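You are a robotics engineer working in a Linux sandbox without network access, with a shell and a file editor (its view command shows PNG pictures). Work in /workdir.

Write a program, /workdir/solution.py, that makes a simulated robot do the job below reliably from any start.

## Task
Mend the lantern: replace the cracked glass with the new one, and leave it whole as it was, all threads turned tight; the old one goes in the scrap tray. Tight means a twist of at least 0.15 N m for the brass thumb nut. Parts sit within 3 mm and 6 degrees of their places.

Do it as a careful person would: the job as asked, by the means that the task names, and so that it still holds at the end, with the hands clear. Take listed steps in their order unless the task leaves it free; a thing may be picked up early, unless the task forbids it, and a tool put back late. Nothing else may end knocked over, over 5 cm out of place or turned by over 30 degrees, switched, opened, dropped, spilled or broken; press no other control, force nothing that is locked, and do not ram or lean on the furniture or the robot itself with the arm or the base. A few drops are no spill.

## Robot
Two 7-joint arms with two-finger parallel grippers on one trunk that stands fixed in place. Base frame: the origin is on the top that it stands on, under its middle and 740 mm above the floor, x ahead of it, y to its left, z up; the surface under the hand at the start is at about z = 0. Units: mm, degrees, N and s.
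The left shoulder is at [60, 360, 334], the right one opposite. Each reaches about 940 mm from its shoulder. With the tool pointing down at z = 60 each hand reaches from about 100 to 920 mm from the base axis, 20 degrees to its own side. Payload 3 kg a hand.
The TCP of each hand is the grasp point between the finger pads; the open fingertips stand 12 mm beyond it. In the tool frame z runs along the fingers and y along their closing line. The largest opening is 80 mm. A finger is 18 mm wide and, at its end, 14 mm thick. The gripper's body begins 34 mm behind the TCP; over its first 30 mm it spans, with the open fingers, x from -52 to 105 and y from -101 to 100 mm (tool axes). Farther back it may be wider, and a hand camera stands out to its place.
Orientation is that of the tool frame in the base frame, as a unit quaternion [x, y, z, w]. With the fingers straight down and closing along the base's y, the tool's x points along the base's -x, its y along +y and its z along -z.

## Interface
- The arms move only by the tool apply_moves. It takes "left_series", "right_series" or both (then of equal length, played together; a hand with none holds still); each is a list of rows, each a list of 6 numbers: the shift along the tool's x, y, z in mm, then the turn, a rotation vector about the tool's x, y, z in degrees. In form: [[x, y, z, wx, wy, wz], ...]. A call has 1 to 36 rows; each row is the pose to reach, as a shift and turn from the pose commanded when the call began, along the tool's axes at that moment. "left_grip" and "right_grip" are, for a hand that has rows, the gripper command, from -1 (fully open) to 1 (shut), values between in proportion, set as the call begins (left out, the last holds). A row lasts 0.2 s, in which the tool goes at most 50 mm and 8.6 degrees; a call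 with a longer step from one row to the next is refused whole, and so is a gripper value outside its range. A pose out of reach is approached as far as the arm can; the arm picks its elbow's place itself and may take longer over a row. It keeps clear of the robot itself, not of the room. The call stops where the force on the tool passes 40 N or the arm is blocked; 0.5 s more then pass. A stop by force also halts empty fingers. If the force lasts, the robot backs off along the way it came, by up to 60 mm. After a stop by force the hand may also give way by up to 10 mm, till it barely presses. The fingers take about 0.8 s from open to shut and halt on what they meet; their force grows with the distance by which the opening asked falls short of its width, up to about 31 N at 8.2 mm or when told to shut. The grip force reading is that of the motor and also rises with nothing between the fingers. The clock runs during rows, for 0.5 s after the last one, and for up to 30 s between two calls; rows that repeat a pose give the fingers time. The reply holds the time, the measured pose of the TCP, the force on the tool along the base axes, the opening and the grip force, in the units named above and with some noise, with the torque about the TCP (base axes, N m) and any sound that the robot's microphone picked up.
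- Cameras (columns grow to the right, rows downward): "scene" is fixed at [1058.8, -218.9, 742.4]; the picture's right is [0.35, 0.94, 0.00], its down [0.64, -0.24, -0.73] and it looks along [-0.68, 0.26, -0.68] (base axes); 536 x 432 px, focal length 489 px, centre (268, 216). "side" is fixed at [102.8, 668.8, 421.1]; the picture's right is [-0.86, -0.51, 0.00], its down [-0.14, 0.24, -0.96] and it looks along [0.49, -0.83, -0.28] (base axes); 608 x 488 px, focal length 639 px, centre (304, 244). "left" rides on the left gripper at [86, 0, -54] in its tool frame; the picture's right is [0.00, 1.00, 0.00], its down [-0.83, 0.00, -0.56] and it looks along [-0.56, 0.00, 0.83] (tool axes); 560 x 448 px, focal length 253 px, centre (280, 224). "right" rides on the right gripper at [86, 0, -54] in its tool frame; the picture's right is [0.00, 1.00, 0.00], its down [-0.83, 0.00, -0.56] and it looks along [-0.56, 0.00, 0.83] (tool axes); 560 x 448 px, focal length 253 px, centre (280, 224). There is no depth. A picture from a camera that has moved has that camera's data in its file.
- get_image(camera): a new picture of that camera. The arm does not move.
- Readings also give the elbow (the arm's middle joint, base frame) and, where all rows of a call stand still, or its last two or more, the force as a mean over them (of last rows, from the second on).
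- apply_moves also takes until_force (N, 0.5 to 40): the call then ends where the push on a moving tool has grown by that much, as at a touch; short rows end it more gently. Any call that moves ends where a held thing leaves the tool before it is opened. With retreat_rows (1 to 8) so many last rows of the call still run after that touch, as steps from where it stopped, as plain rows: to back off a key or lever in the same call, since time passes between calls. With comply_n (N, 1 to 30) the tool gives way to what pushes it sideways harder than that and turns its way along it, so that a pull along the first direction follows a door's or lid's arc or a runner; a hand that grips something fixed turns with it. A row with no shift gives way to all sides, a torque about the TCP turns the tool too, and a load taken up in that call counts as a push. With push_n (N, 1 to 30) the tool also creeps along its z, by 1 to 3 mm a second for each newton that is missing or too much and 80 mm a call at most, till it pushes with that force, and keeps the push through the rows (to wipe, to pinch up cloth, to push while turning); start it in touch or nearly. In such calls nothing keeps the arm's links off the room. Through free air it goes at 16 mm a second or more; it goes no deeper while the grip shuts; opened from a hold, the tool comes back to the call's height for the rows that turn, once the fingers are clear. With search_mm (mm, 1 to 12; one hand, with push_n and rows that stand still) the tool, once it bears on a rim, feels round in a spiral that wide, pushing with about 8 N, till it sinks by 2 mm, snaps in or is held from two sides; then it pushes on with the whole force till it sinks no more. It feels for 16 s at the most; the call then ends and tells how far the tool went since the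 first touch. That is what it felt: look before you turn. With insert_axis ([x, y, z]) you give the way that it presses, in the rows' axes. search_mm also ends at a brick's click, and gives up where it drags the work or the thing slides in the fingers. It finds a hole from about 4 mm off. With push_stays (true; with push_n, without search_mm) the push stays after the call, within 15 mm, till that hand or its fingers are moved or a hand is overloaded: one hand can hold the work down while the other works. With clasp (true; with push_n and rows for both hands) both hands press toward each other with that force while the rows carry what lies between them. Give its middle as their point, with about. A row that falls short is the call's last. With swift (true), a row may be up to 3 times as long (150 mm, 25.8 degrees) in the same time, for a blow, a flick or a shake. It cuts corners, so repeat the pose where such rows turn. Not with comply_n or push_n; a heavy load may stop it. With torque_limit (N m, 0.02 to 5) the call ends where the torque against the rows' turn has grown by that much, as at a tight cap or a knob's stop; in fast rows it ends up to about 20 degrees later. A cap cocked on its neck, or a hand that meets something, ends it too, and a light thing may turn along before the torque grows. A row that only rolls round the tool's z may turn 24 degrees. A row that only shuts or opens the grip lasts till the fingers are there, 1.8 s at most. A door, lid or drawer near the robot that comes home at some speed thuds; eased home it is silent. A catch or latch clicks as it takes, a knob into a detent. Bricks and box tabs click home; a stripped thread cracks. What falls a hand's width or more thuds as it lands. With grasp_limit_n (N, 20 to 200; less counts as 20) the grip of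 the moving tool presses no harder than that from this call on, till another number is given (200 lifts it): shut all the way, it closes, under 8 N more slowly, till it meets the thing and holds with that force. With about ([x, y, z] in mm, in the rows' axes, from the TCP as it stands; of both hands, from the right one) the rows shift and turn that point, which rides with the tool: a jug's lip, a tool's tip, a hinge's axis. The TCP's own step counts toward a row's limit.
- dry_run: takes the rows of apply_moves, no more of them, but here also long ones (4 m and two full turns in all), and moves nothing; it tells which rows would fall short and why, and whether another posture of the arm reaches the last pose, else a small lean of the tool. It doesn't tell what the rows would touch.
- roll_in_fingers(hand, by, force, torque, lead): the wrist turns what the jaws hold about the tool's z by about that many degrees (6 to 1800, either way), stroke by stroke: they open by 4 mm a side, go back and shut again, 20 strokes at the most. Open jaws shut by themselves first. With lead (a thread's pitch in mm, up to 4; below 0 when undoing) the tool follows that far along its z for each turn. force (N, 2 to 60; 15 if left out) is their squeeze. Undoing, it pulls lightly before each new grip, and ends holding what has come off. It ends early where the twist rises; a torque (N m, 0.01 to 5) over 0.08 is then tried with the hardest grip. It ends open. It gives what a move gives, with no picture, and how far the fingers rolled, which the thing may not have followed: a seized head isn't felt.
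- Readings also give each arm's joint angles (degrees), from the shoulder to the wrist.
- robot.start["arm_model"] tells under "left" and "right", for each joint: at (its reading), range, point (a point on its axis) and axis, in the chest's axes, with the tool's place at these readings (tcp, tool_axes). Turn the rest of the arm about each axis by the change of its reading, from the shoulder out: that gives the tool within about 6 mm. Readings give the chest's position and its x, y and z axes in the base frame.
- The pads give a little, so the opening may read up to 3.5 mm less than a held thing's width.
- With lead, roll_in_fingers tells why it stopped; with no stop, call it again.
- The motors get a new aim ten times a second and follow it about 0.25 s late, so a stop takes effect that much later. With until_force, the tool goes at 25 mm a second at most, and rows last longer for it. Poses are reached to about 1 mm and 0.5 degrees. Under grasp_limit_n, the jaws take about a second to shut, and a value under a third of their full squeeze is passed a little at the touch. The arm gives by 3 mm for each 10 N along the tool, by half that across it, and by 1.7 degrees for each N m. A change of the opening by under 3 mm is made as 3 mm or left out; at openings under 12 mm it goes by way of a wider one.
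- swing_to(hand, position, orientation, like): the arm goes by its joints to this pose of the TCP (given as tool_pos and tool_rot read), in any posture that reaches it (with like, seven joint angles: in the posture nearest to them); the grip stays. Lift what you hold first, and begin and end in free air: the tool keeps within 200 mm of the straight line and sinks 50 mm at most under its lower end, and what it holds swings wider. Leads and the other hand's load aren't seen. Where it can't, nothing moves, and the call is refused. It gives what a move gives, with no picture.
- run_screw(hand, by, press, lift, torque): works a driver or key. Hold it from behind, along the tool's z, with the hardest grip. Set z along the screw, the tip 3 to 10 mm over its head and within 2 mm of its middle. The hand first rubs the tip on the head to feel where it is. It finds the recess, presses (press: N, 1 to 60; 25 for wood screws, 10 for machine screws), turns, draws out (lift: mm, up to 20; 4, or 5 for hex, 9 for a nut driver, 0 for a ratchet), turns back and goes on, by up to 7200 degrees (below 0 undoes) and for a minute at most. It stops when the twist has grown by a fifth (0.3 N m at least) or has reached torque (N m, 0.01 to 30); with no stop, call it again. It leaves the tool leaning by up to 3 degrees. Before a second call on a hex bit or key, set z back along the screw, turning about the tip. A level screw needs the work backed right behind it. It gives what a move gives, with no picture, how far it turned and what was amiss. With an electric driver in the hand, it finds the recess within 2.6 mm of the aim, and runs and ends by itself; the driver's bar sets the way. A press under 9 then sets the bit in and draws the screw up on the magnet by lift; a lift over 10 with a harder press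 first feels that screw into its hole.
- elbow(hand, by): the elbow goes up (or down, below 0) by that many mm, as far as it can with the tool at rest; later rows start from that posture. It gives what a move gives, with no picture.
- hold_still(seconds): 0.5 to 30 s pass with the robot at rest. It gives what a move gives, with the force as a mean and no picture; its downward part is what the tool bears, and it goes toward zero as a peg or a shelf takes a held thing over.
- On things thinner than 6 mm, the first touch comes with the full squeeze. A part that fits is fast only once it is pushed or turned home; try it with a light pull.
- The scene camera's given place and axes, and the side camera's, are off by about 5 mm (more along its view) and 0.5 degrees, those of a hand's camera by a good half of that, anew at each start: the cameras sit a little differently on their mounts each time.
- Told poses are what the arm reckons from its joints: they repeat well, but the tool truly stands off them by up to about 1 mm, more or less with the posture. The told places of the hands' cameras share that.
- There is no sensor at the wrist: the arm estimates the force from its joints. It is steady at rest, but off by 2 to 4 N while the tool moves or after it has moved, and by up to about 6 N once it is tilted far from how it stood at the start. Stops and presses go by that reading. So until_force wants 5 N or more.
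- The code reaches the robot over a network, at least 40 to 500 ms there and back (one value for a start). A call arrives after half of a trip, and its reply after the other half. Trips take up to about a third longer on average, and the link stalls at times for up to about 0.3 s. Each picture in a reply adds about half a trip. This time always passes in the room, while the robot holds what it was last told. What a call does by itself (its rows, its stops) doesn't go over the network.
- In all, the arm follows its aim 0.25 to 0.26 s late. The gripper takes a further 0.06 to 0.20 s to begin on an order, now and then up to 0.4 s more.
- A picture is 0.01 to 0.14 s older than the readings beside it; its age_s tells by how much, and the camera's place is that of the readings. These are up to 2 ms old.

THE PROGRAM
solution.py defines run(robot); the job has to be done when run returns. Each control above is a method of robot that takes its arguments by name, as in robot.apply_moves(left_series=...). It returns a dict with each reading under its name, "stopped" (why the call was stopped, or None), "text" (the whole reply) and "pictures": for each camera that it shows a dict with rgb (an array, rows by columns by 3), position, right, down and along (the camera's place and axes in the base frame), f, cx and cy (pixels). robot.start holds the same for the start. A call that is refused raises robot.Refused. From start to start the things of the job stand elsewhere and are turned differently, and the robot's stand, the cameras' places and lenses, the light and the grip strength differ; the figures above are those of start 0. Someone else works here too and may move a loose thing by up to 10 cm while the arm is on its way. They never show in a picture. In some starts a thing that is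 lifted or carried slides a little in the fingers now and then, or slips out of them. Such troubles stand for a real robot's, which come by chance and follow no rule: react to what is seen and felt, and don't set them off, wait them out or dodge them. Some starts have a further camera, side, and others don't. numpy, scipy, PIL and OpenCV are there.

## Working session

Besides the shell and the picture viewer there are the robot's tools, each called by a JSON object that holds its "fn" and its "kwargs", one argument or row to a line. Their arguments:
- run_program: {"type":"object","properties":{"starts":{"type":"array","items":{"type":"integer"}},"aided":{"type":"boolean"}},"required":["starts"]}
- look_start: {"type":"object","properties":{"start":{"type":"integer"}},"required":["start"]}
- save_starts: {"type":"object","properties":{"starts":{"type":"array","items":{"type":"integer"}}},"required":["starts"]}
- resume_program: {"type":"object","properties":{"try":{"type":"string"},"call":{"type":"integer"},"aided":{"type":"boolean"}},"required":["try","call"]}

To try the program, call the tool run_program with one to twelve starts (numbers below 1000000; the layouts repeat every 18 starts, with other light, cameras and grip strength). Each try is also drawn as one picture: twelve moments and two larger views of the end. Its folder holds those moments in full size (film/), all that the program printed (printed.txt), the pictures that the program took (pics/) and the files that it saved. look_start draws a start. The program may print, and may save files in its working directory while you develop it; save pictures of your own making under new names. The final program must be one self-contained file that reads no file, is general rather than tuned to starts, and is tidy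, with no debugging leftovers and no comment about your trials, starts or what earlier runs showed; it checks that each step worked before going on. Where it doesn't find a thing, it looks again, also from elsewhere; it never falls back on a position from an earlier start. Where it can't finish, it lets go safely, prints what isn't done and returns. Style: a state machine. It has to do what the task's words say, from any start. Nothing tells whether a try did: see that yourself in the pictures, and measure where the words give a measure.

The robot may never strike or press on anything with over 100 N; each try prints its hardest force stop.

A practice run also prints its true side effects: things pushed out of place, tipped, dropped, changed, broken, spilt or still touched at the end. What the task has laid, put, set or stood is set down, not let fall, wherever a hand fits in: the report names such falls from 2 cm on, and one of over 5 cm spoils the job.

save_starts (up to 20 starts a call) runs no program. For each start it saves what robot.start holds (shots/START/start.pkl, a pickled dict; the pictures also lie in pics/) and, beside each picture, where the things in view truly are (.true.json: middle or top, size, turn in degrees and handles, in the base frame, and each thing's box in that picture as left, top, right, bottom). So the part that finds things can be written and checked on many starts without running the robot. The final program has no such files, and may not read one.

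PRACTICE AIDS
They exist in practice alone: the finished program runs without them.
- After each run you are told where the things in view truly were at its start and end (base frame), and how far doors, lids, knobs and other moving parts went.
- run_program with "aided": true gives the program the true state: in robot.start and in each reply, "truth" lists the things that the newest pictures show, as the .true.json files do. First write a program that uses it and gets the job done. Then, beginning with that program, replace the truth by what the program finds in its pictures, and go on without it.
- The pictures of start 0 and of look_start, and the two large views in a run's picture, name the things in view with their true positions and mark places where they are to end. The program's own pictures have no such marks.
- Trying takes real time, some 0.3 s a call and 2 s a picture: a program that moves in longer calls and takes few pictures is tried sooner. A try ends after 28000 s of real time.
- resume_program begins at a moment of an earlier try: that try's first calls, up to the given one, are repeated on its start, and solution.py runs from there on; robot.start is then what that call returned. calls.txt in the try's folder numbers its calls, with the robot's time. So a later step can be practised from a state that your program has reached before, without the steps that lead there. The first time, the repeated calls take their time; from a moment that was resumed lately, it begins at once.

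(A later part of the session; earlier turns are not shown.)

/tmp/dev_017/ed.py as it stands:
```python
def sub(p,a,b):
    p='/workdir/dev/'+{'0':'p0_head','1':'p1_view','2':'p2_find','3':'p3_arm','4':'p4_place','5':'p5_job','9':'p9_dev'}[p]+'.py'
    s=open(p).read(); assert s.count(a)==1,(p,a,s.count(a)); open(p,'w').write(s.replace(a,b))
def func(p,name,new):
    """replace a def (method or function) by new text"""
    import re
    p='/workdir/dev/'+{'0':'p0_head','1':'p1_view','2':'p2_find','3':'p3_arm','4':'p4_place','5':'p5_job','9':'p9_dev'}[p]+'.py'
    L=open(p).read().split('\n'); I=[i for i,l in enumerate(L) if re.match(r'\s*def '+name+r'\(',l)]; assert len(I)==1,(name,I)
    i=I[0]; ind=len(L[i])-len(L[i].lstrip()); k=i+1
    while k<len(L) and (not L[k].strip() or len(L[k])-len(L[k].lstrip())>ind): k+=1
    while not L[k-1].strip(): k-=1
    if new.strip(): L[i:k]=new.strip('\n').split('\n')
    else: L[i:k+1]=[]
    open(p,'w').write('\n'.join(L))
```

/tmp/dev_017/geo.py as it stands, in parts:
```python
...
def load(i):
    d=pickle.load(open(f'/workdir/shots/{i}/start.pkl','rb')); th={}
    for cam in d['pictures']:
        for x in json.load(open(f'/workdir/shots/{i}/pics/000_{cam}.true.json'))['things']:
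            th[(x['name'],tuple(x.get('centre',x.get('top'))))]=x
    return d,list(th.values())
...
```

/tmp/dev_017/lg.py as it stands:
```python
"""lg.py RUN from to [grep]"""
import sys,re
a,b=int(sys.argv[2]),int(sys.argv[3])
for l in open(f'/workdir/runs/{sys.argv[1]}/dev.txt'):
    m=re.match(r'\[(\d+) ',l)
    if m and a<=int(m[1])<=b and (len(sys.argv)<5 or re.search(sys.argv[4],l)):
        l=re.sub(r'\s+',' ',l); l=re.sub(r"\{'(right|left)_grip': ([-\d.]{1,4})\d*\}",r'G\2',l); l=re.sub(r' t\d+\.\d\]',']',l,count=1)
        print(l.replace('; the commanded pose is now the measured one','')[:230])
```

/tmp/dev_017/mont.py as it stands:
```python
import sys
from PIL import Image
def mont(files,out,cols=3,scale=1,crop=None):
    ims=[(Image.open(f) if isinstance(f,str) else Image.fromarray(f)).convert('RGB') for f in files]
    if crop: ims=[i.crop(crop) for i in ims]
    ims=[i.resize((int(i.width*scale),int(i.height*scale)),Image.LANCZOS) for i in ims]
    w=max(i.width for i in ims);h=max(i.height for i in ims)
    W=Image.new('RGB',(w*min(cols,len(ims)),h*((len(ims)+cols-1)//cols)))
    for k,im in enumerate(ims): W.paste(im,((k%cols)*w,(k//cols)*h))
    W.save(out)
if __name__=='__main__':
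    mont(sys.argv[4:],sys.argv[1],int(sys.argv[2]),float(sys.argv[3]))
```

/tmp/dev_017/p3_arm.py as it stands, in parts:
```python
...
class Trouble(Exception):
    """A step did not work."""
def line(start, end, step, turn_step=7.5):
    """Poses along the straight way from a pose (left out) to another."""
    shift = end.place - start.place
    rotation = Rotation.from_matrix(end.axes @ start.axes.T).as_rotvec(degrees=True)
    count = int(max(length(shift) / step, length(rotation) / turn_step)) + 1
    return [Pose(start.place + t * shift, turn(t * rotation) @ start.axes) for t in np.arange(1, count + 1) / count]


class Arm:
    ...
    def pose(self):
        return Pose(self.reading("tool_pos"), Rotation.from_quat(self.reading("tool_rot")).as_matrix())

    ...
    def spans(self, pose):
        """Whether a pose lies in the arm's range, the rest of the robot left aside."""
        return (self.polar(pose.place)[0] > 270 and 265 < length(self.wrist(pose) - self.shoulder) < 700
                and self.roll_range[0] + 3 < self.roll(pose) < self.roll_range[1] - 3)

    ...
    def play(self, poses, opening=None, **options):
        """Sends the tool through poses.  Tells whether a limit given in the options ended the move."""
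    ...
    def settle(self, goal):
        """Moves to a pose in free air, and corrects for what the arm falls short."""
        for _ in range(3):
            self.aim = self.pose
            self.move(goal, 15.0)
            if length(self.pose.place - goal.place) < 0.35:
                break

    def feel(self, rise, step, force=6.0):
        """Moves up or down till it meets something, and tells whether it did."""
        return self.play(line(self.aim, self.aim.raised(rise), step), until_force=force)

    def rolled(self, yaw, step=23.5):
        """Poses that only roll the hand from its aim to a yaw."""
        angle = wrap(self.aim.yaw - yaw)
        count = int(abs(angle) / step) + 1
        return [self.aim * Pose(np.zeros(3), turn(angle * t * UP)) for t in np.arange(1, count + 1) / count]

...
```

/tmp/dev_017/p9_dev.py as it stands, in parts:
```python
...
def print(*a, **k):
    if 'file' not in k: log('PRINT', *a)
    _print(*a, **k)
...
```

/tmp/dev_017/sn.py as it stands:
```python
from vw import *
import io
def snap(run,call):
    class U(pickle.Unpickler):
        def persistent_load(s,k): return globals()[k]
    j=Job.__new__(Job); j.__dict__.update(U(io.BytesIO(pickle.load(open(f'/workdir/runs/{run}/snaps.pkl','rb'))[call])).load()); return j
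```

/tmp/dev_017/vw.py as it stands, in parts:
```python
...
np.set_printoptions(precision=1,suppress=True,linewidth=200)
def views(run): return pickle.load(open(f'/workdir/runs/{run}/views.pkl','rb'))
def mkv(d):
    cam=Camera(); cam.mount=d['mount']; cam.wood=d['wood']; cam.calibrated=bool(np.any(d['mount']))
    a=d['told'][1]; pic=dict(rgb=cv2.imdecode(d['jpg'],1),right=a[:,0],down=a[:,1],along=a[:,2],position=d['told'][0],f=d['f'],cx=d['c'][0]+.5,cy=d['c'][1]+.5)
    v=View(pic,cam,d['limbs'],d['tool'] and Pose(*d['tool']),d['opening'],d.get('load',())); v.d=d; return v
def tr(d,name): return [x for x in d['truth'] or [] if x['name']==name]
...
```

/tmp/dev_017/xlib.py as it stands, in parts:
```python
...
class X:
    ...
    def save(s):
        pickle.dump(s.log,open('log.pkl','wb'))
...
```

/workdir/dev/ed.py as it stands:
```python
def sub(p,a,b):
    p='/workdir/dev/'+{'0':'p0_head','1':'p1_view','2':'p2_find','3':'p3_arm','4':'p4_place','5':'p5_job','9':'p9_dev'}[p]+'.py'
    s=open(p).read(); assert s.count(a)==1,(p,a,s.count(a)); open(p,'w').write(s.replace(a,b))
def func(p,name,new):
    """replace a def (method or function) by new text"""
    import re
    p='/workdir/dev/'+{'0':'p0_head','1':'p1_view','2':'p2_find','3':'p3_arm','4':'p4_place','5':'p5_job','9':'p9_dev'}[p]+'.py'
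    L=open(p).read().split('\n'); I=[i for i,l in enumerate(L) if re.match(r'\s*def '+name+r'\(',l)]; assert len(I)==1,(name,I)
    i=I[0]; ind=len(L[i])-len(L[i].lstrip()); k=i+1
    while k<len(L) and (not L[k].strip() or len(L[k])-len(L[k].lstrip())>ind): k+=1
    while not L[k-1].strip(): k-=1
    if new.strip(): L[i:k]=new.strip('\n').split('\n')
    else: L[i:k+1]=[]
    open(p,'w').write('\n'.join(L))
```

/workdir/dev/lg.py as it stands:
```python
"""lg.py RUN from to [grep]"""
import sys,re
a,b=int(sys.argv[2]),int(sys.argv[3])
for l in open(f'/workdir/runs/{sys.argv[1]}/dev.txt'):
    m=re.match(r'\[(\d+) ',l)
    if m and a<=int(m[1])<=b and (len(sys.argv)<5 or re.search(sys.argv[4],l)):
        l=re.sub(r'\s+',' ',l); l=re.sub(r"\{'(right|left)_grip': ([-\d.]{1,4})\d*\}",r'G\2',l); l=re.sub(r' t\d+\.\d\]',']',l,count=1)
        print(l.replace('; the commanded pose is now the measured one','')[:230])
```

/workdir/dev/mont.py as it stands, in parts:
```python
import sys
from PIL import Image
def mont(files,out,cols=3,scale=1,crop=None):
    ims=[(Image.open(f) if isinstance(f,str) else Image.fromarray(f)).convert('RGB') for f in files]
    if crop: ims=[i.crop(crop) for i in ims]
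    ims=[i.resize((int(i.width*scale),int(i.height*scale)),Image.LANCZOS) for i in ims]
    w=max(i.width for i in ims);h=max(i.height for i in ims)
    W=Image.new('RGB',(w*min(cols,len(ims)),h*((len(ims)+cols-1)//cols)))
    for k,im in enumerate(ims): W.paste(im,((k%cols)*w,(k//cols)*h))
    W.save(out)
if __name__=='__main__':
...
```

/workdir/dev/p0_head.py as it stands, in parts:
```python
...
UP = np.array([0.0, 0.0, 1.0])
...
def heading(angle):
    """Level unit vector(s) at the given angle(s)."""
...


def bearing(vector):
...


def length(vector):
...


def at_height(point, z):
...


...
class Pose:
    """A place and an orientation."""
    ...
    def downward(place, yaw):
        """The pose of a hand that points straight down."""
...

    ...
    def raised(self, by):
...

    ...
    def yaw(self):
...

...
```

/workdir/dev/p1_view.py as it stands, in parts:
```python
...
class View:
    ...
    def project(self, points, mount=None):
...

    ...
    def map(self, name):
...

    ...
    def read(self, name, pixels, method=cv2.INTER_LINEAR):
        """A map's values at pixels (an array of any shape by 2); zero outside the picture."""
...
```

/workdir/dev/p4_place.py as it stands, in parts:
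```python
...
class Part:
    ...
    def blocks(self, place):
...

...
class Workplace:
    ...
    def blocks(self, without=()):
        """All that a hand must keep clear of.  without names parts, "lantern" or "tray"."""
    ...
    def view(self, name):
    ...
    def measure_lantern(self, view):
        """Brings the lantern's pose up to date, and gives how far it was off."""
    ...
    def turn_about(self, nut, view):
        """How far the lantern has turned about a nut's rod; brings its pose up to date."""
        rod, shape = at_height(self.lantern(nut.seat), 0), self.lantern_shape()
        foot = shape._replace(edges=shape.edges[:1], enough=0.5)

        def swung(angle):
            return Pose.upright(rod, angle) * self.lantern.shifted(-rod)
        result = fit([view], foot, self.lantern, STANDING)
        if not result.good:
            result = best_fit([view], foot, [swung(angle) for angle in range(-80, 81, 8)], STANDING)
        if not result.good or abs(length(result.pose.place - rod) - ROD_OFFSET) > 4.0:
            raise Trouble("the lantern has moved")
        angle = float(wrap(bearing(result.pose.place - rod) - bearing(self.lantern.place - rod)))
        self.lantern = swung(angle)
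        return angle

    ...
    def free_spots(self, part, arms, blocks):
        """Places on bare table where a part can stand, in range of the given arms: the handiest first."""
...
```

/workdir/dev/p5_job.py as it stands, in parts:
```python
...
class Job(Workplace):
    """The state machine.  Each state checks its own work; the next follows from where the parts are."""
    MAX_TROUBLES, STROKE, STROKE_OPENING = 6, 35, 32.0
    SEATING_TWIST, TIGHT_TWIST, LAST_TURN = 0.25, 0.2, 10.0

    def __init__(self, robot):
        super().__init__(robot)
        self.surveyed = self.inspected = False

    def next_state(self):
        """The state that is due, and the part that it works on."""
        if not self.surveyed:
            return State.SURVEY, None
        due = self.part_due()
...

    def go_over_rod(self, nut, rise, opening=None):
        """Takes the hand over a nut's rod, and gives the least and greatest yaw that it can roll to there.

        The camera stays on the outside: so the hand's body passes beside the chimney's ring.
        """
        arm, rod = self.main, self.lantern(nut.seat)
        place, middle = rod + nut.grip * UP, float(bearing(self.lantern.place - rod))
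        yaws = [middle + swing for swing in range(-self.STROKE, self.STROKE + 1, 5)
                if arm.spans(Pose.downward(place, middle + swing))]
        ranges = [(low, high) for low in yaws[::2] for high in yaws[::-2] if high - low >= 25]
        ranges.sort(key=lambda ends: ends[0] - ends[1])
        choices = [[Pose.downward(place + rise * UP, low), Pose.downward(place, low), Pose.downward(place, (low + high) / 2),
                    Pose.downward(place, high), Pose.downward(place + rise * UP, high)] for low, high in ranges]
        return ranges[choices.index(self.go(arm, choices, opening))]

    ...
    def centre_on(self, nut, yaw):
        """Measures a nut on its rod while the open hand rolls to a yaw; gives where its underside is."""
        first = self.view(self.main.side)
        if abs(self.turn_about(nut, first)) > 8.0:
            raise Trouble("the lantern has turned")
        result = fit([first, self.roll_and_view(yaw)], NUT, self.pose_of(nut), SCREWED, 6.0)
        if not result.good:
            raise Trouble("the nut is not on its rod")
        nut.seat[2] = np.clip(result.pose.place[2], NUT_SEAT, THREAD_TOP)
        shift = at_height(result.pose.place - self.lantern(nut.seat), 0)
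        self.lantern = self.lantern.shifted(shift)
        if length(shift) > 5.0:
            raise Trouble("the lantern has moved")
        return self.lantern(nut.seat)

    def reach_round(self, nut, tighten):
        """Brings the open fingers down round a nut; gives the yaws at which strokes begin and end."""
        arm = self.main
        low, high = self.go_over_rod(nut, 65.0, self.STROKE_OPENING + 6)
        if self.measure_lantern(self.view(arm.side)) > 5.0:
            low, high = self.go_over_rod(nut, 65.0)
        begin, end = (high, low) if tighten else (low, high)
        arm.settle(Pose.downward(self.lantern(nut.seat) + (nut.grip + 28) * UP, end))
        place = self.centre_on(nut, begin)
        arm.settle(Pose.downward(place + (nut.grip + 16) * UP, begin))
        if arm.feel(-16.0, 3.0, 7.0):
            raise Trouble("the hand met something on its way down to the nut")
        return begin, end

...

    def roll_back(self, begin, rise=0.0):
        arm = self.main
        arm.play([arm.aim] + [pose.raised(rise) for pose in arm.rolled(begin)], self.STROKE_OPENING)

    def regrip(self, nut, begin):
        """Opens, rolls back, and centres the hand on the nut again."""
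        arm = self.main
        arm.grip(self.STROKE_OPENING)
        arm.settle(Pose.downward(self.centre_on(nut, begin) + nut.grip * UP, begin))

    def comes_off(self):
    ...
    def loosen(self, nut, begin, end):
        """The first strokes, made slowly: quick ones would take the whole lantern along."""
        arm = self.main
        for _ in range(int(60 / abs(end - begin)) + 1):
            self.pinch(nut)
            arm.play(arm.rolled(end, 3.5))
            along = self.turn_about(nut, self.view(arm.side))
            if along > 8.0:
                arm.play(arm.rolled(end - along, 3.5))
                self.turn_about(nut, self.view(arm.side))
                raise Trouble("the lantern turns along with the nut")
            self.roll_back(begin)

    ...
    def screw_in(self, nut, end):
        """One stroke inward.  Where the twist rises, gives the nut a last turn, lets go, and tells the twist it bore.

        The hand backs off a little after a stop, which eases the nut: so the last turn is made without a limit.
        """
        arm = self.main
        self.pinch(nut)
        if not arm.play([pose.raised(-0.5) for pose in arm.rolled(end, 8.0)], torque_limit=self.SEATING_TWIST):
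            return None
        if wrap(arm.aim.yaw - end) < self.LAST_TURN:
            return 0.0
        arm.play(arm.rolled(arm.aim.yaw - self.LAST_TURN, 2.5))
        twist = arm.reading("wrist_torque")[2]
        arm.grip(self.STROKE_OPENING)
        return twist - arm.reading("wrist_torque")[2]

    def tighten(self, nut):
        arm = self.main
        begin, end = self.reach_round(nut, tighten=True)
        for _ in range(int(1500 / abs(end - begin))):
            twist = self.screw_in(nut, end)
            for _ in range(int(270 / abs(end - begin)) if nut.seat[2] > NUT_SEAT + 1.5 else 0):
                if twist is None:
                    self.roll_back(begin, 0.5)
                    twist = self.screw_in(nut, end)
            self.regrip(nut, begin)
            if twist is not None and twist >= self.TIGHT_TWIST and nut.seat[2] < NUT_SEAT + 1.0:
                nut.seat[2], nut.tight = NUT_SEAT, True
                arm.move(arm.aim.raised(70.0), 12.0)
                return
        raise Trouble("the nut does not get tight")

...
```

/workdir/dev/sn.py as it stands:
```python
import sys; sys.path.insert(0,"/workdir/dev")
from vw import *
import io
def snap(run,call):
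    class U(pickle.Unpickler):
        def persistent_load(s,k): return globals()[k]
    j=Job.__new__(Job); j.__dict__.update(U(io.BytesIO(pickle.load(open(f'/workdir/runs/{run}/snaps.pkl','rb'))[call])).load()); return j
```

```bash
cd /workdir; cat > /tmp/e.py <<'EOF'
exec(open('dev/ed.py').read())
sub('5','''    SEATING_TWIST, TIGHT_TWIST, LAST_TURN = 0.25, 0.2, 10.0
''','''    SEATING_TWIST, TIGHT_TWIST, LAST_TURN = 0.25, 0.2, 10.0
    STROKE_HEIGHT = 151.5  # any lower, and the back of the hand rubs on the chimney's ring
''')
sub('5','''    def go_over_rod(self, nut, rise, opening=None):''','''    def over_rod(self, nut, yaw, rise=0.0):
        return Pose.downward(at_height(self.lantern(nut.seat), self.STROKE_HEIGHT + rise), yaw)

    def go_over_rod(self, nut, rise, opening=None):''')
sub('5','''        arm, rod = self.main, self.lantern(nut.seat)
        place, middle = rod + nut.grip * UP, float(bearing(self.lantern.place - rod))
        yaws = [middle + swing for swing in range(-self.STROKE, self.STROKE + 1, 5)
                if arm.spans(Pose.downward(place, middle + swing))]
''','''        arm, middle = self.main, float(bearing(self.lantern.place - self.lantern(nut.seat)))
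        yaws = [yaw for yaw in middle + np.arange(-self.STROKE, self.STROKE + 1, 5) if arm.spans(self.over_rod(nut, yaw))]
''')
sub('5','''        choices = [[Pose.downward(place + rise * UP, low), Pose.downward(place, low), Pose.downward(place, (low + high) / 2),
                    Pose.downward(place, high), Pose.downward(place + rise * UP, high)] for low, high in ranges]
''','''        choices = [[self.over_rod(nut, *stop) for stop in ((low, rise), (low, 0), ((low + high) / 2, 0), (high, 0), (high, rise))]
                   for low, high in ranges]
''')
sub('5','''        """Measures a nut on its rod while the open hand rolls to a yaw; gives where its underside is."""''','''        """Measures a nut on its rod while the open hand rolls to a yaw."""''')
sub('5','''            raise Trouble("the lantern has moved")
        return self.lantern(nut.seat)
''','''            raise Trouble("the lantern has moved")
''')
sub('5','''        low, high = self.go_over_rod(nut, 65.0, self.STROKE_OPENING + 6)
        if self.measure_lantern(self.view(arm.side)) > 5.0:
            low, high = self.go_over_rod(nut, 65.0)
''','''        low, high = self.go_over_rod(nut, 60.0, self.STROKE_OPENING + 6)
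        if self.measure_lantern(self.view(arm.side)) > 5.0:
            low, high = self.go_over_rod(nut, 60.0)
''')
sub('5','''        arm.settle(Pose.downward(self.lantern(nut.seat) + (nut.grip + 28) * UP, end))
        place = self.centre_on(nut, begin)
        arm.settle(Pose.downward(place + (nut.grip + 16) * UP, begin))
        if arm.feel(-16.0, 3.0, 7.0):
            raise Trouble("the hand met something on its way down to the nut")
''','''        arm.settle(self.over_rod(nut, end, 25.0))
        self.centre_on(nut, begin)
        arm.settle(self.over_rod(nut, begin, 14.0))
        if arm.feel(-14.0, 3.0, 7.0):
            raise Trouble("the hand met something on its way down to the nut")
''')
func('5','roll_back','''
    def roll_back(self, begin):
        arm = self.main
        arm.play([arm.aim] + arm.rolled(begin), self.STROKE_OPENING)
''')
sub('5','''        arm.settle(Pose.downward(self.centre_on(nut, begin) + nut.grip * UP, begin))
''','''        self.centre_on(nut, begin)
        arm.settle(self.over_rod(nut, begin))
''')
sub('5','''arm.play([pose.raised(-0.5) for pose in arm.rolled(end, 8.0)], torque_limit''','''arm.play(arm.rolled(end, 8.0), torque_limit''')
sub('5','''self.roll_back(begin, 0.5)''','''self.roll_back(begin)''')
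EOF
python3 /tmp/e.py; python3 dev/lg.py 017_start7 195 330 | cut -c1-200 | head -70
```

```text
[195] r 4 G0.19 [283.6 354.9 152.6] y-170.2 tilt0.4 F[2.2, 1.0, -0.3] Tz0.12 w31.9 g0.0 
[196] r 4 G1.0 [283.5 354.8 152.5] y-99.8 tilt0.3 F[-0.5, -0.2, 0.4] Tz0.01 w22.5 g41.3 
[197] r 4 G0.19 [283.5 354.8 152.3] y-170.2 tilt0.1 F[0.8, -0.2, 0.7] Tz-0.02 w32.5 g0.0 
[198] r 4 G1.0 [283.6 355.1 152.6] y-100.0 tilt0.1 F[0.5, 0.8, 0.4] Tz0.22 w23.9 g41.0 
[199] r 4 G0.19 [284.3 354.9 152.5] y-170.1 tilt0.1 F[0.3, 0.3, -0.3] Tz0.09 w31.9 g0.0 
[200] r 4 G1.0 [283.9 355.1 152.6] y-99.7 tilt0.4 F[0.1, 2.2, -0.1] Tz0.04 w22.5 g41.0 
[201] r 2 [284. 355.3 154.5] y-99.9 tilt0.3 F[1.5, 0.8, -0.5] Tz0.0 w22.5 g40.9 
[202] r 8 {'until_force': 7.0} [283.6 355. 173.2] y-99.9 tilt0.3 F[0.9, -1.0, -1.0] Tz0.01 w22.5 g41.0 
[203] fit NUT [27] [283.4 354.8 158.5] y-99.9 t0.2 d[ 0.3 -0. 0.9] s0.77 ok thumb nut [283.0, 354.0, 164.0] y-78.0 t0 | thumb nut [210.0, 273.0, 137.0] y-132.0 t0 
[203] STATE PUT_ASIDE nut dry 54 real 323 
[204] dry right hand would fall short: row 4, 5, 6, 7, 8, 9, 10, 11, 12, 13, 14, 15, 16, 17, 18, 19, 20, 21, 22, 23, 24, 25, 26, 27, 28, 29, 30, 31, 32, 33, 34, 35, 36 (row 4: the 
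[205] dry right hand would fall short: row 6, 7, 8, 9, 10, 11, 12, 13, 14, 15, 16, 17, 18, 19, 20, 21, 22, 23, 24, 25, 26, 27, 28, 29, 30, 31, 32, 33, 34, 35, 36 (row 6: the arm wo 
[206] dry right hand would fall short: row 7, 8, 9, 10, 11, 12, 13, 14, 15, 16, 17, 18, 19, 20, 21, 22, 23, 24, 25, 26, 27, 28, 29, 30, 31, 32, 33, 34, 35, 36 (row 7: the arm would 
[207] dry right hand would fall short: row 7, 8, 9, 10, 11, 12, 13, 14, 15, 16, 17, 18, 19, 20, 21, 22, 23, 24, 25, 26, 27, 28, 29, 30, 31, 32, 33, 34, 35, 36 (row 7: the arm would 
[208] dry right hand would fall short: row 4, 5, 6, 7, 8, 9, 10, 11, 12, 13, 14, 15, 16, 17, 18, 19, 20, 21, 22, 23, 24, 25, 26, 27, 28, 29, 30, 31, 32, 33, 34, 35, 36 (row 4: the 
[209] dry right hand would fall short: row 6, 7, 8, 9, 10, 11, 12, 13, 14, 15, 16, 17, 18, 19, 20, 21, 22, 23, 24, 25, 26, 27, 28, 29, 30, 31, 32, 33, 34, 35, 36 (row 6: the arm wo 
[210] dry right hand would fall short: row 7, 8, 9, 10, 11, 12, 13, 14, 15, 16, 17, 18, 19, 20, 21, 22, 23, 24, 25, 26, 27, 28, 29, 30, 31, 32, 33, 34, 35, 36 (row 7: the arm would 
[211] dry right hand would fall short: row 7, 8, 9, 10, 11, 12, 13, 14, 15, 16, 17, 18, 19, 20, 21, 22, 23, 24, 25, 26, 27, 28, 29, 30, 31, 32, 33, 34, 35, 36 (row 7: the arm would 
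[212] dry right hand would fall short: row 4, 5, 6, 7, 8, 9, 10, 11, 12, 13, 14, 15, 16, 17, 18, 19, 20, 21, 22, 23, 24, 25, 26, 27, 28, 29, 30, 31, 32, 33, 34, 35, 36 (row 4: the 
[213] dry right hand would fall short: row 6, 7, 8, 9, 10, 11, 12, 13, 14, 15, 16, 17, 18, 19, 20, 21, 22, 23, 24, 25, 26, 27, 28, 29, 30, 31, 32, 33, 34, 35, 36 (row 6: the arm wo 
[214] dry right hand would fall short: row 7, 8, 9, 10, 11, 12, 13, 14, 15, 16, 17, 18, 19, 20, 21, 22, 23, 24, 25, 26, 27, 28, 29, 30, 31, 32, 33, 34, 35, 36 (row 7: the arm would 
[215] dry right hand would fall short: row 6, 7, 8, 9, 10, 11, 12, 13, 14, 15, 16, 17, 18, 19, 20, 21, 22, 23, 24, 25, 26, 27, 28, 29, 30, 31, 32, 33, 34, 35, 36 (row 6: the arm wo 
[216] dry right hand would fall short: row 4, 5, 6, 7, 8, 9, 10, 11, 12, 13, 14, 15, 16, 17, 18, 19, 20, 21, 22, 23, 24, 25, 26, 27, 28, 29, 30, 31, 32, 33, 34, 35, 36 (row 4: the 
[217] dry right hand would fall short: row 6, 7, 8, 9, 10, 11, 12, 13, 14, 15, 16, 17, 18, 19, 20, 21, 22, 23, 24, 25, 26, 27, 28, 29, 30, 31, 32, 33, 34, 35, 36 (row 6: the arm wo 
[218] dry right hand would fall short: row 7, 8, 9, 10, 11, 12, 13, 14, 15, 16, 17, 18, 19, 20, 21, 22, 23, 24, 25, 26, 27, 28, 29, 30, 31, 32, 33, 34, 35, 36 (row 7: the arm would 
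[219] dry right hand would fall short: row 6, 7, 8, 9, 10, 11, 12, 13, 14, 15, 16, 17, 18, 19, 20, 21, 22, 23, 24, 25, 26, 27, 28, 29, 30, 31, 32, 33, 34, 35, 36 (row 6: the arm wo 
[220] dry right hand would fall short: row 4, 5, 6, 7, 8, 9, 10, 11, 12, 13, 14, 15, 16, 17, 18, 19, 20, 21, 22, 23, 24, 25, 26, 27, 28, 29, 30, 31, 32, 33, 34, 35, 36 (row 4: the 
[221] dry right hand would fall short: row 6, 7, 8, 9, 10, 11, 12, 13, 14, 15, 16, 17, 18, 19, 20, 21, 22, 23, 24, 25, 26, 27, 28, 29, 30, 31, 32, 33, 34, 35, 36 (row 6: the arm wo 
[222] dry right hand would fall short: row 7, 8, 9, 10, 11, 12, 13, 14, 15, 16, 17, 18, 19, 20, 21, 22, 23, 24, 25, 26, 27, 28, 29, 30, 31, 32, 33, 34, 35, 36 (row 7: the arm would 
[223] dry right hand would fall short: row 6, 7, 8, 9, 10, 11, 12, 13, 14, 15, 16, 17, 18, 19, 20, 21, 22, 23, 24, 25, 26, 27, 28, 29, 30, 31, 32, 33, 34, 35, 36 (row 6: the arm wo 
[224] dry right hand would fall short: row 4, 5, 6, 7, 8, 9, 10, 11, 12, 13, 14, 15, 16, 17, 18, 19, 20, 21, 22, 23, 24, 25, 26, 27, 28, 29, 30, 31, 32, 33, 34, 35, 36 (row 4: the 
[225] dry right hand would fall short: row 6, 7, 8, 9, 10, 11, 12, 13, 14, 15, 16, 17, 18, 19, 20, 21, 22, 23, 24, 25, 26, 27, 28, 29, 30, 31, 32, 33, 34, 35, 36 (row 6: the arm wo 
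[226] dry right hand would fall short: row 7, 8, 9, 10, 11, 12, 13, 14, 15, 16, 17, 18, 19, 20, 21, 22, 23, 24, 25, 26, 27, 28, 29, 30, 31, 32, 33, 34, 35, 36 (row 7: the arm would 
[227] dry right hand would fall short: row 6, 7, 8, 9, 10, 11, 12, 13, 14, 15, 16, 17, 18, 19, 20, 21, 22, 23, 24, 25, 26, 27, 28, 29, 30, 31, 32, 33, 34, 35, 36 (row 6: the arm wo 
[228] dry right hand would fall short: row 4, 5, 6, 7, 8, 9, 10, 11, 12, 13, 14, 15, 16, 17, 18, 19, 20, 21, 22, 23, 24, 25, 26, 27, 28, 29, 30, 31, 32, 33, 34, 35, 36 (row 4: the 
[229] dry right hand would fall short: row 6, 7, 8, 9, 10, 11, 12, 13, 14, 15, 16, 17, 18, 19, 20, 21, 22, 23, 24, 25, 26, 27, 28, 29, 30, 31, 32, 33, 34, 35, 36 (row 6: the arm wo 
[230] dry right hand would fall short: row 7, 8, 9, 10, 11, 12, 13, 14, 15, 16, 17, 18, 19, 20, 21, 22, 23, 24, 25, 26, 27, 28, 29, 30, 31, 32, 33, 34, 35, 36 (row 7: the arm would 
[231] dry right hand would fall short: row 7, 8, 9, 10, 11, 12, 13, 14, 15, 16, 17, 18, 19, 20, 21, 22, 23, 24, 25, 26, 27, 28, 29, 30, 31, 32, 33, 34, 35, 36 (row 7: the arm would 
[232] dry right hand would fall short: row 4, 5, 6, 7, 8, 9, 10, 11, 12, 13, 14, 15, 16, 17, 18, 19, 20, 21, 22, 23, 24, 25, 26, 27, 28, 29, 30, 31, 32, 33, 34, 35, 36 (row 4: the 
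[233] dry right hand would fall short: row 6, 7, 8, 9, 10, 11, 12, 13, 14, 15, 16, 17, 18, 19, 20, 21, 22, 23, 24, 25, 26, 27, 28, 29, 30, 31, 32, 33, 34, 35, 36 (row 6: the arm wo 
[234] dry right hand would fall short: row 6, 7, 8, 9, 10, 11, 12, 13, 14, 15, 16, 17, 18, 19, 20, 21, 22, 23, 24, 25, 26, 27, 28, 29, 30, 31, 32, 33, 34, 35, 36 (row 6: the arm wo 
[235] dry right hand would fall short: row 7, 8, 9, 10, 11, 12, 13, 14, 15, 16, 17, 18, 19, 20, 21, 22, 23, 24, 25, 26, 27, 28, 29, 30, 31, 32, 33, 34, 35, 36 (row 7: the arm would 
[236] dry right hand would fall short: row 4, 5, 6, 7, 8, 9, 10, 11, 12, 13, 14, 15, 16, 17, 18, 19, 20, 21, 22, 23, 24, 25, 26, 27, 28, 29, 30, 31, 32, 33, 34, 35, 36 (row 4: the 
[237] dry right hand would fall short: row 6, 7, 8, 9, 10, 11, 12, 13, 14, 15, 16, 17, 18, 19, 20, 21, 22, 23, 24, 25, 26, 27, 28, 29, 30, 31, 32, 33, 34, 35, 36 (row 6: the arm wo 
[238] dry right hand would fall short: row 6, 7, 8, 9, 10, 11, 12, 13, 14, 15, 16, 17, 18, 19, 20, 21, 22, 23, 24, 25, 26, 27, 28, 29, 30, 31, 32, 33, 34, 35, 36 (row 6: the arm wo 
[239] dry right hand would fall short: row 6, 7, 8, 9, 10, 11, 12, 13, 14, 15, 16, 17, 18, 19, 20, 21, 22, 23, 24, 25, 26, 27, 28, 29, 30, 31, 32, 33, 34, 35, 36 (row 6: the arm wo 
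[240] dry right hand would fall short: row 4, 5, 6, 7, 8, 9, 10, 11, 12, 13, 14, 15, 16, 17, 18, 19, 20, 21, 22, 23, 24, 25, 26, 27, 28, 29, 30, 31, 32, 33, 34, 35, 36 (row 4: the 
[241] dry right hand would fall short: row 6, 7, 8, 9, 10, 11, 12, 13, 14, 15, 16, 17, 18, 19, 20, 21, 22, 23, 24, 25, 26, 27, 28, 29, 30, 31, 32, 33, 34, 35, 36 (row 6: the arm wo 
[242] dry right hand would fall short: row 6, 7, 8, 9, 10, 11, 12, 13, 14, 15, 16, 17, 18, 19, 20, 21, 22, 23, 24, 25, 26, 27, 28, 29, 30, 31, 32, 33, 34, 35, 36 (row 6: the arm wo 
[243] dry right hand would fall short: row 6, 7, 8, 9, 10, 11, 12, 13, 14, 15, 16, 17, 18, 19, 20, 21, 22, 23, 24, 25, 26, 27, 28, 29, 30, 31, 32, 33, 34, 35, 36 (row 6: the arm wo 
[244] dry right hand would fall short: row 4, 5, 6, 7, 8, 9, 10, 11, 12, 13, 14, 15, 16, 17, 18, 19, 20, 21, 22, 23, 24, 25, 26, 27, 28, 29, 30, 31, 32, 33, 34, 35, 36 (row 4: the 
[245] dry right hand would fall short: row 6, 7, 8, 9, 10, 11, 12, 13, 14, 15, 16, 17, 18, 19, 20, 21, 22, 23, 24, 25, 26, 27, 28, 29, 30, 31, 32, 33, 34, 35, 36 (row 6: the arm wo 
[246] dry right hand would fall short: row 6, 7, 8, 9, 10, 11, 12, 13, 14, 15, 16, 17, 18, 19, 20, 21, 22, 23, 24, 25, 26, 27, 28, 29, 30, 31, 32, 33, 34, 35, 36 (row 6: the arm wo 
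[247] dry right hand would fall short: row 6, 7, 8, 9, 10, 11, 12, 13, 14, 15, 16, 17, 18, 19, 20, 21, 22, 23, 24, 25, 26, 27, 28, 29, 30, 31, 32, 33, 34, 35, 36 (row 6: the arm wo 
[248] dry right hand would fall short: row 4, 5, 6, 7, 8, 9, 10, 11, 12, 13, 14, 15, 16, 17, 18, 19, 20, 21, 22, 23, 24, 25, 26, 27, 28, 29, 30, 31, 32, 33, 34, 35, 36 (row 4: the 
[249] dry right hand would fall short: row 6, 7, 8, 9, 10, 11, 12, 13, 14, 15, 16, 17, 18, 19, 20, 21, 22, 23, 24, 25, 26, 27, 28, 29, 30, 31, 32, 33, 34, 35, 36 (row 6: the arm wo 
[250] dry right hand would fall short: row 6, 7, 8, 9, 10, 11, 12, 13, 14, 15, 16, 17, 18, 19, 20, 21, 22, 23, 24, 25, 26, 27, 28, 29, 30, 31, 32, 33, 34, 35, 36 (row 6: the arm wo 
[251] dry right hand would fall short: row 6, 7, 8, 9, 10, 11, 12, 13, 14, 15, 16, 17, 18, 19, 20, 21, 22, 23, 24, 25, 26, 27, 28, 29, 30, 31, 32, 33, 34, 35, 36 (row 6: the arm wo 
[252] dry right hand would fall short: row 4, 5, 6, 7, 8, 9, 10, 11, 12, 13, 14, 15, 16, 17, 18, 19, 20, 21, 22, 23, 24, 25, 26, 27, 28, 29, 30, 31, 32, 33, 34, 35, 36 (row 4: the 
[253] dry right hand would fall short: row 6, 7, 8, 9, 10, 11, 12, 13, 14, 15, 16, 17, 18, 19, 20, 21, 22, 23, 24, 25, 26, 27, 28, 29, 30, 31, 32, 33, 34, 35, 36 (row 6: the arm wo 
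[254] dry right hand would fall short: row 6, 7, 8, 9, 10, 11, 12, 13, 14, 15, 16, 17, 18, 19, 20, 21, 22, 23, 24, 25, 26, 27, 28, 29, 30, 31, 32, 33, 34, 35, 36 (row 6: the arm wo 
[255] dry right hand would fall short: row 6, 7, 8, 9, 10, 11, 12, 13, 14, 15, 16, 17, 18, 19, 20, 21, 22, 23, 24, 25, 26, 27, 28, 29, 30, 31, 32, 33, 34, 35, 36 (row 6: the arm wo 
[256] dry right hand would fall short: row 4, 5, 6, 7, 8, 9, 10, 11, 12, 13, 14, 15, 16, 17, 18, 19, 20, 21, 22, 23, 24, 25, 26, 27, 28, 29, 30, 31, 32, 33, 34, 35, 36 (row 4: the 
[257] dry right hand would fall short: row 6, 7, 8, 9, 10, 11, 12, 13, 14, 15, 16, 17, 18, 19, 20, 21, 22, 23, 24, 25, 26, 27, 28, 29, 30, 31, 32, 33, 34, 35, 36 (row 6: the arm wo 
[258] dry right hand would fall short: row 6, 7, 8, 9, 10, 11, 12, 13, 14, 15, 16, 17, 18, 19, 20, 21, 22, 23, 24, 25, 26, 27, 28, 29, 30, 31, 32, 33, 34, 35, 36 (row 6: the arm wo 
[259] dry right hand would fall short: row 6, 7, 8, 9, 10, 11, 12, 13, 14, 15, 16, 17, 18, 19, 20, 21, 22, 23, 24, 25, 26, 27, 28, 29, 30, 31, 32, 33, 34, 35, 36 (row 6: the arm wo 
[261] r 24 [177.6 11.1 173.5] y-99.9 tilt0.3 F[0.8, 0.1, -0.8] Tz0.22 w22.5 g40.7 
[262] l 2 [540.8 221.6 700.1] y-15.9 tilt0.3 F[-0.9, 2.0, -0.4] Tz0.37 w80.0 g0.0 
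[263] l 0 [421.3 838.3 500.2] y52.7 tilt0.1 F[0.6, -0.8, -0.7] Tz0.22 w80.0 g0.1 
[264] dry right hand would fall short: row 22, 23, 24, 25, 26, 27, 28, 29, 30, 31, 32, 33, 34, 35 (row 22: the arm would meet the robot's body; short by 17.0 mm and 5.0 degrees; no 
```

```bash
cd /workdir; cat > dev/mp.py <<'EOF'
"""top-down map of a snapshot"""
from sn import *
def tomap(j,extra=(),k=0.8,paths=()):
    im=np.full((800,1100,3),255,'u1')
    P=lambda p:(int(550-p[1]*k*0.9),int(650-p[0]*k*0.9)); s=k*0.9
    pl=j.table.places[j.table.wood][::3]
    for p in pl: cv2.circle(im,P(p),2,(240,225,190),-1)
    for b in j.blocks():
        pts=[b.pose([sx*b.half_x,sy*b.half_y,0])+b.radius*heading(a+b.pose.yaw) for (sx,sy,a0) in ((1,1,0),(-1,1,90),(-1,-1,180),(1,-1,270)) for a in a0+np.arange(0,91,15)]
        cv2.polylines(im,[np.array([P(p) for p in pts])],True,(0,0,0),1)
    for a in j.arms: cv2.circle(im,P(a.aim.place),5,(255,0,0),-1); cv2.line(im,P(a.shoulder),P(a.aim.place),(255,0,0),1); cv2.line(im,P(a.aim.place),P(a.aim([86,0,0])),(0,150,0),2)
    for p,c in extra: cv2.circle(im,P(p),2,c,-1)
    return im
EOF
cat > /tmp/m.py <<'EOF'
import sys; sys.path.insert(0,'/workdir/dev')
from mp import *
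from PIL import Image
j=snap('017_start7',203); arm=j.arms[0]; blocks=j.blocks()
ex=[(p,(0,0,255)) for p in j.free_spots(j.nuts[0],[arm],blocks)]+[(p+[3,3,0],(255,0,255)) for p in j.free_spots(j.roof,[arm],blocks)]
Image.fromarray(tomap(j,ex)).save('/workdir/v/map.png')
print(j.lantern.place,j.lantern.yaw,[ (a.aim.place,a.aim.yaw,a.shoulder) for a in j.arms])
EOF
python3 /tmp/m.py; ls runs/017_start7 runs/017_start7/film | head -30
```

```text
[246.7 313.9   0. ] 48.24482645011912 [(array([283.4, 355. , 172.5]), -100.15962457720246, array([  60., -360.,  334.])), (array([540.8, 221.3, 700.2]), -15.870990422428847, array([ 60., 360., 334.]))]
runs/017_start7:
calls.txt
dev.txt
film
film.png
pics
printed.txt
snaps.pkl
solution.py
views.pkl

runs/017_start7/film:
00_0s.png
01_20s.png
02_41s.png
03_65s.png
04_87s.png
05_105s.png
06_131s.png
07_154s.png
08_191s.png
09_237s.png
10_281s.png
11_340s.png
```

View /workdir/v/map.png

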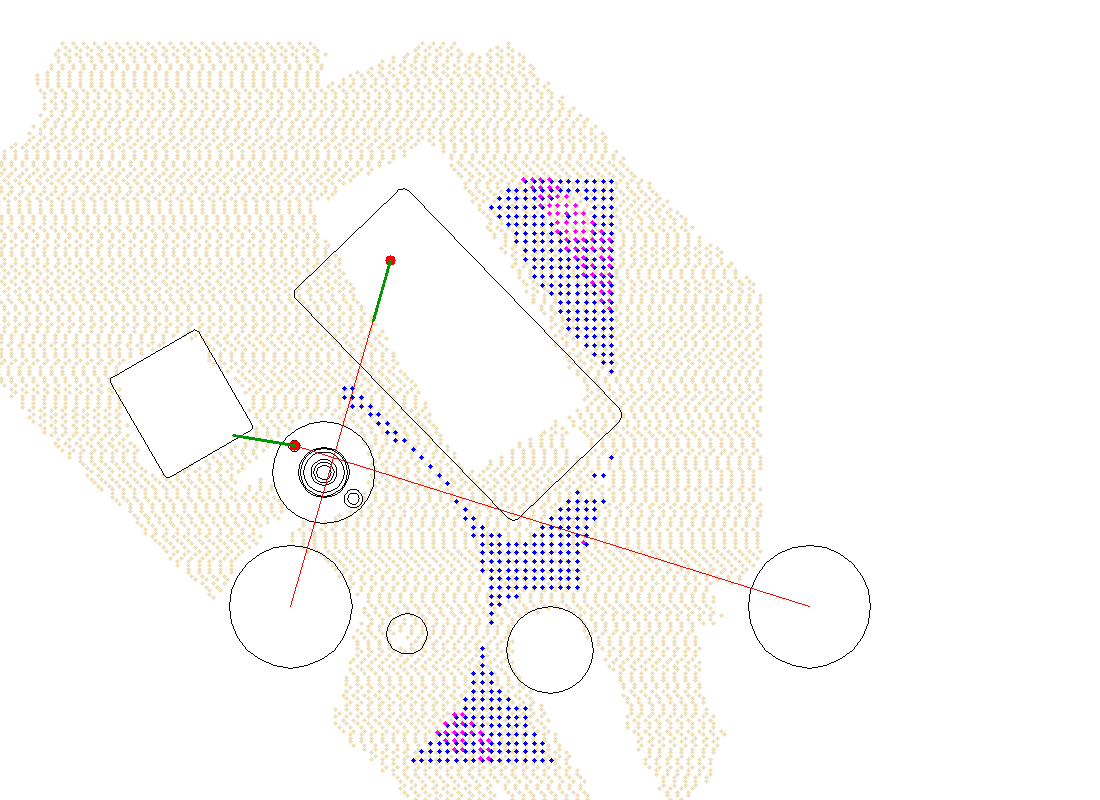

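View /workdir/runs/017_start7/film/08_191s.png

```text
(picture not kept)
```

```bash
cd /workdir; for r in runs/01[2-7]_start*; do grep -H -B3 "left the tool\|left the fingers" $r/dev.txt 2>/dev/null | grep -v " dry \| fit " | sed 's/runs\///; s/\/dev.txt//; s/  */ /g' | cut -c1-210; done | head -50; cat runs/017_start5/printed.txt | tail -12 | cut -c1-300
```

```text
013_start5-[326 t512.8] r 8 {'until_force': 7.0} [433. -76.7 172.4] y-189.8 tilt0.1 F[0.6, 0.6, -1.0] Tz0.09 w24.1 g30.3 
013_start5:[329 t515.2] r 25 [521.6 22.7 158.2] y-266.6 tilt0.3 F[0.8, 0.8, -0.6] Tz0.16 w0.0 g23.6 stopped in row 13 (right hand): the held thing left the tool; the commanded pose is now the measured one ['hea
013_start5:[329 t521.8] PRINT PUT_ASIDE: the nut left the fingers
014_start2-[591 t795.3] r 2 [389.8 -68.6 146.5] y47.2 tilt0.2 F[-3.9, -6.3, 8.6] Tz-0.28 w32.0 g0.8 
014_start2-[592 t796.3] r 5 {'right_grip': 1.0} [391.6 -64.7 145.3] y-21.6 tilt0.4 F[3.7, 3.8, 2.6] Tz0.17 w24.1 g23.6 
014_start2-[593 t799.0] r 5 {'right_grip': 0.19999999999999996} [391.1 -66.3 146.2] y47.9 tilt0.1 F[0.6, -3.4, 2.6] Tz-0.12 w32.3 g0.7 
014_start2:[594 t800.8] r 5 {'right_grip': 1.0} [390.2 -64.9 144.4] y1.8 tilt0.2 F[1.1, 0.6, 1.6] Tz-0.03 w0.3 g0.6 stopped in row 5 (right hand): the held thing left the tool; the commanded pose is now the mea
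014_start2:[594 t803.3] PRINT TIGHTEN: the right arm did not get there: stopped in row 5 (right hand): the held thing left the tool; the commanded pose is now the measured one
017_start1-[374 t581.7] r 4 {'until_force': 12.0} [319.1 52.4 54.6] y45.4 tilt0.3 F[1.1, 1.6, -3.0] Tz0.06 w27.5 g29.9 
017_start1:[377 t583.2] r 20 [318.1 53.1 116.3] y45.4 tilt0.3 F[2.1, 1.7, -1.4] Tz0.18 w0.0 g23.4 stopped in row 4 (right hand): the held thing left the tool; the commanded pose is now the measured one 
017_start1:[377 t585.3] PRINT SEAT_ROOF: the roof left the fingers
--
017_start1-[435 t673.0] r 4 {'until_force': 12.0} [590.7 90.4 30.9] y70.5 tilt0.3 F[1.5, 2.7, -0.6] Tz0.06 w22.7 g30.5 
017_start1:[438 t674.6] r 36 [590.4 90.7 105.3] y70.5 tilt0.3 F[1.2, 2.5, -1.8] Tz0.26 w0.0 g20.0 stopped in row 4 (right hand): the held thing left the tool; the commanded pose is now the measured one 
017_start1:[438 t676.6] PRINT SET_NUT: the nut left the fingers
--
017_start1-[458 t706.3] r 4 {'until_force': 12.0} [592.2 92.5 30.9] y70.0 tilt0.1 F[0.0, 1.5, -3.2] Tz-0.01 w22.7 g30.3 
017_start1:[461 t707.9] r 36 [591.9 92.1 104.8] y70.0 tilt0.1 F[0.6, 1.8, 0.2] Tz0.3 w0.0 g21.7 stopped in row 4 (right hand): the held thing left the tool; the commanded pose is now the measured one 
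017_start1:[461 t709.9] PRINT SET_NUT: the nut left the fingers
017_start13-[318 t567.1] r 6 {'until_force': 12.0} [ 459.6 -106.9 191.7] y45.4 tilt0.1 F[0.1, 0.5, -2.4] Tz0.06 w27.4 g42.2 
017_start13:[321 t569.3] r 24 [468.3 -55.5 196.7] y50.2 tilt0.4 F[-0.3, -0.8, 1.1] Tz0.02 w0.0 g32.1 stopped in row 5 (right hand): the held thing left the tool; the commanded pose is now the measured one 
017_start13:[321 t572.5] PRINT PUT_ASIDE: the roof left the fingers
--
017_start13-[340 t604.4] r 2 [ 458.1 -107. 115. ] y-201.2 tilt0.4 F[1.1, 1.2, -0.3] Tz0.02 w79.9 g0.0 
017_start13-[341 t606.6] r 2 [ 458.3 -106.8 115.1] y-201.7 tilt0.3 F[0.6, 0.1, 0.1] Tz0.04 w79.9 g0.0 
017_start13-[342 t607.9] r 1 {'right_grip': 1.0} [ 458.3 -106.8 115.1] y-201.7 tilt0.3 F[0.6, 0.3, 0.2] Tz0.05 w55.1 g43.0 
017_start13:[343 t610.0] r 14 {'until_force': 12.0} [ 458.6 -106.9 184. ] y-201.7 tilt0.3 F[0.6, -0.3, -0.7] Tz-0.03 w29.7 g0.2 stopped in row 14 (right hand): the held thing left the tool; the commanded pose i
017_start13:[343 t613.8] PRINT PICK_UP: the cracked glass left the fingers
017_start5-[387 t634.3] r 4 {'until_force': 12.0} [313.3 67.8 113.5] y-30.6 tilt0.4 F[0.4, 1.2, -2.5] Tz-0.03 w54.8 g29.9 
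017_start5:[390 t635.9] r 33 [418.1 38.6 179.9] y-247.6 tilt0.4 F[1.2, -0.1, -0.5] Tz0.1 w0.0 g0.0 stopped in row 24 (right hand): the held thing left the tool; the commanded pose is now the measured one 
017_start5:[390 t642.5] PRINT SEAT_GLASS: the new glass left the fingers
SEAT_GLASS: the new glass left the fingers
SEARCH: the new glass is not in sight
SEARCH: the new glass is not in sight
SEARCH: the new glass is not in sight
SEARCH: the new glass is not in sight
SEARCH: the new glass is not in sight
SEARCH: the new glass is not in sight
Not done.
```

```bash
cd /workdir
cat > /tmp/m.py <<'EOF'
import sys; sys.path.insert(0,'/workdir/dev')
from vw import *
from PIL import Image
import os
V=[d for d in views('017_start5') if 392<=d['call']<=402]
print([(d['n'],d['call'],tr(d,'new glass')) for d in V][:3])
ims=[]
for d in V[:3]:
    v=mkv(d); t=[x for x in d['truth'] if 'glass' in x['name'] and 'crack' not in x['name']]
    print(t)
    c=v.project(np.array(t[0]['centre'])).astype(int) if t else (280,224)
    x,y=np.clip(c[0]-70,0,420),np.clip(c[1]-60,0,328)
    a=v.rgb[y:y+120,x:x+140].astype('u1'); b=(v.map('streak')[y:y+120,x:x+140,None]*255).repeat(3,2).astype('u1')
    ims.append(cv2.resize(np.vstack([a,b]),None,fx=3,fy=3,interpolation=cv2.INTER_CUBIC))
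Image.fromarray(np.hstack(ims)).save('/workdir/v/b.png')
# did anything move by itself?
for r in sorted(glob.glob('/workdir/runs/01[3-7]_start*')):
    if not os.path.exists(r+'/views.pkl'): continue
    last={}; out=[]
    for d in pickle.load(open(r+'/views.pkl','rb')):
        for x in d['truth'] or []:
            if 'nut' in x['name'] or 'roof' in x['name'] or 'crack' in x['name']: continue
            c=np.array(x['centre'])
            if x['name'] in last and length(c-last[x['name']])>15 and not ('glass' in x['name'] and (c[2]>58 or last[x['name']][2]>58)): out.append((x['name'],d['call'],d['state'],last[x['name']],c))
            last[x['name']]=c
    if out: print(r[-12:],out[:3])
EOF
python3 /tmp/m.py
```

```text
[(66, 395, []), (67, 398, []), (68, 401, [])]
[{'name': 'glass', 'centre': [479.0, 117.0, 31.0], 'size': [56.0, 55.0, 110.0], 'yaw': -36.0, 'tilt': 90, 'foot_top_z': [-3.0, 65.0]}]
[{'name': 'glass', 'centre': [479.0, 117.0, 31.0], 'size': [56.0, 55.0, 110.0], 'yaw': -36.0, 'tilt': 90, 'foot_top_z': [-3.0, 65.0]}]
[{'name': 'glass', 'centre': [479.0, 117.0, 31.0], 'size': [56.0, 55.0, 110.0], 'yaw': -36.0, 'tilt': 90, 'foot_top_z': [-3.0, 65.0]}]Traceback (most recent call last):
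  File "/tmp/m.py", line 23, in <module>
    c=np.array(x['centre'])
               ~^^^^^^^^^^
KeyError: 'centre'
```

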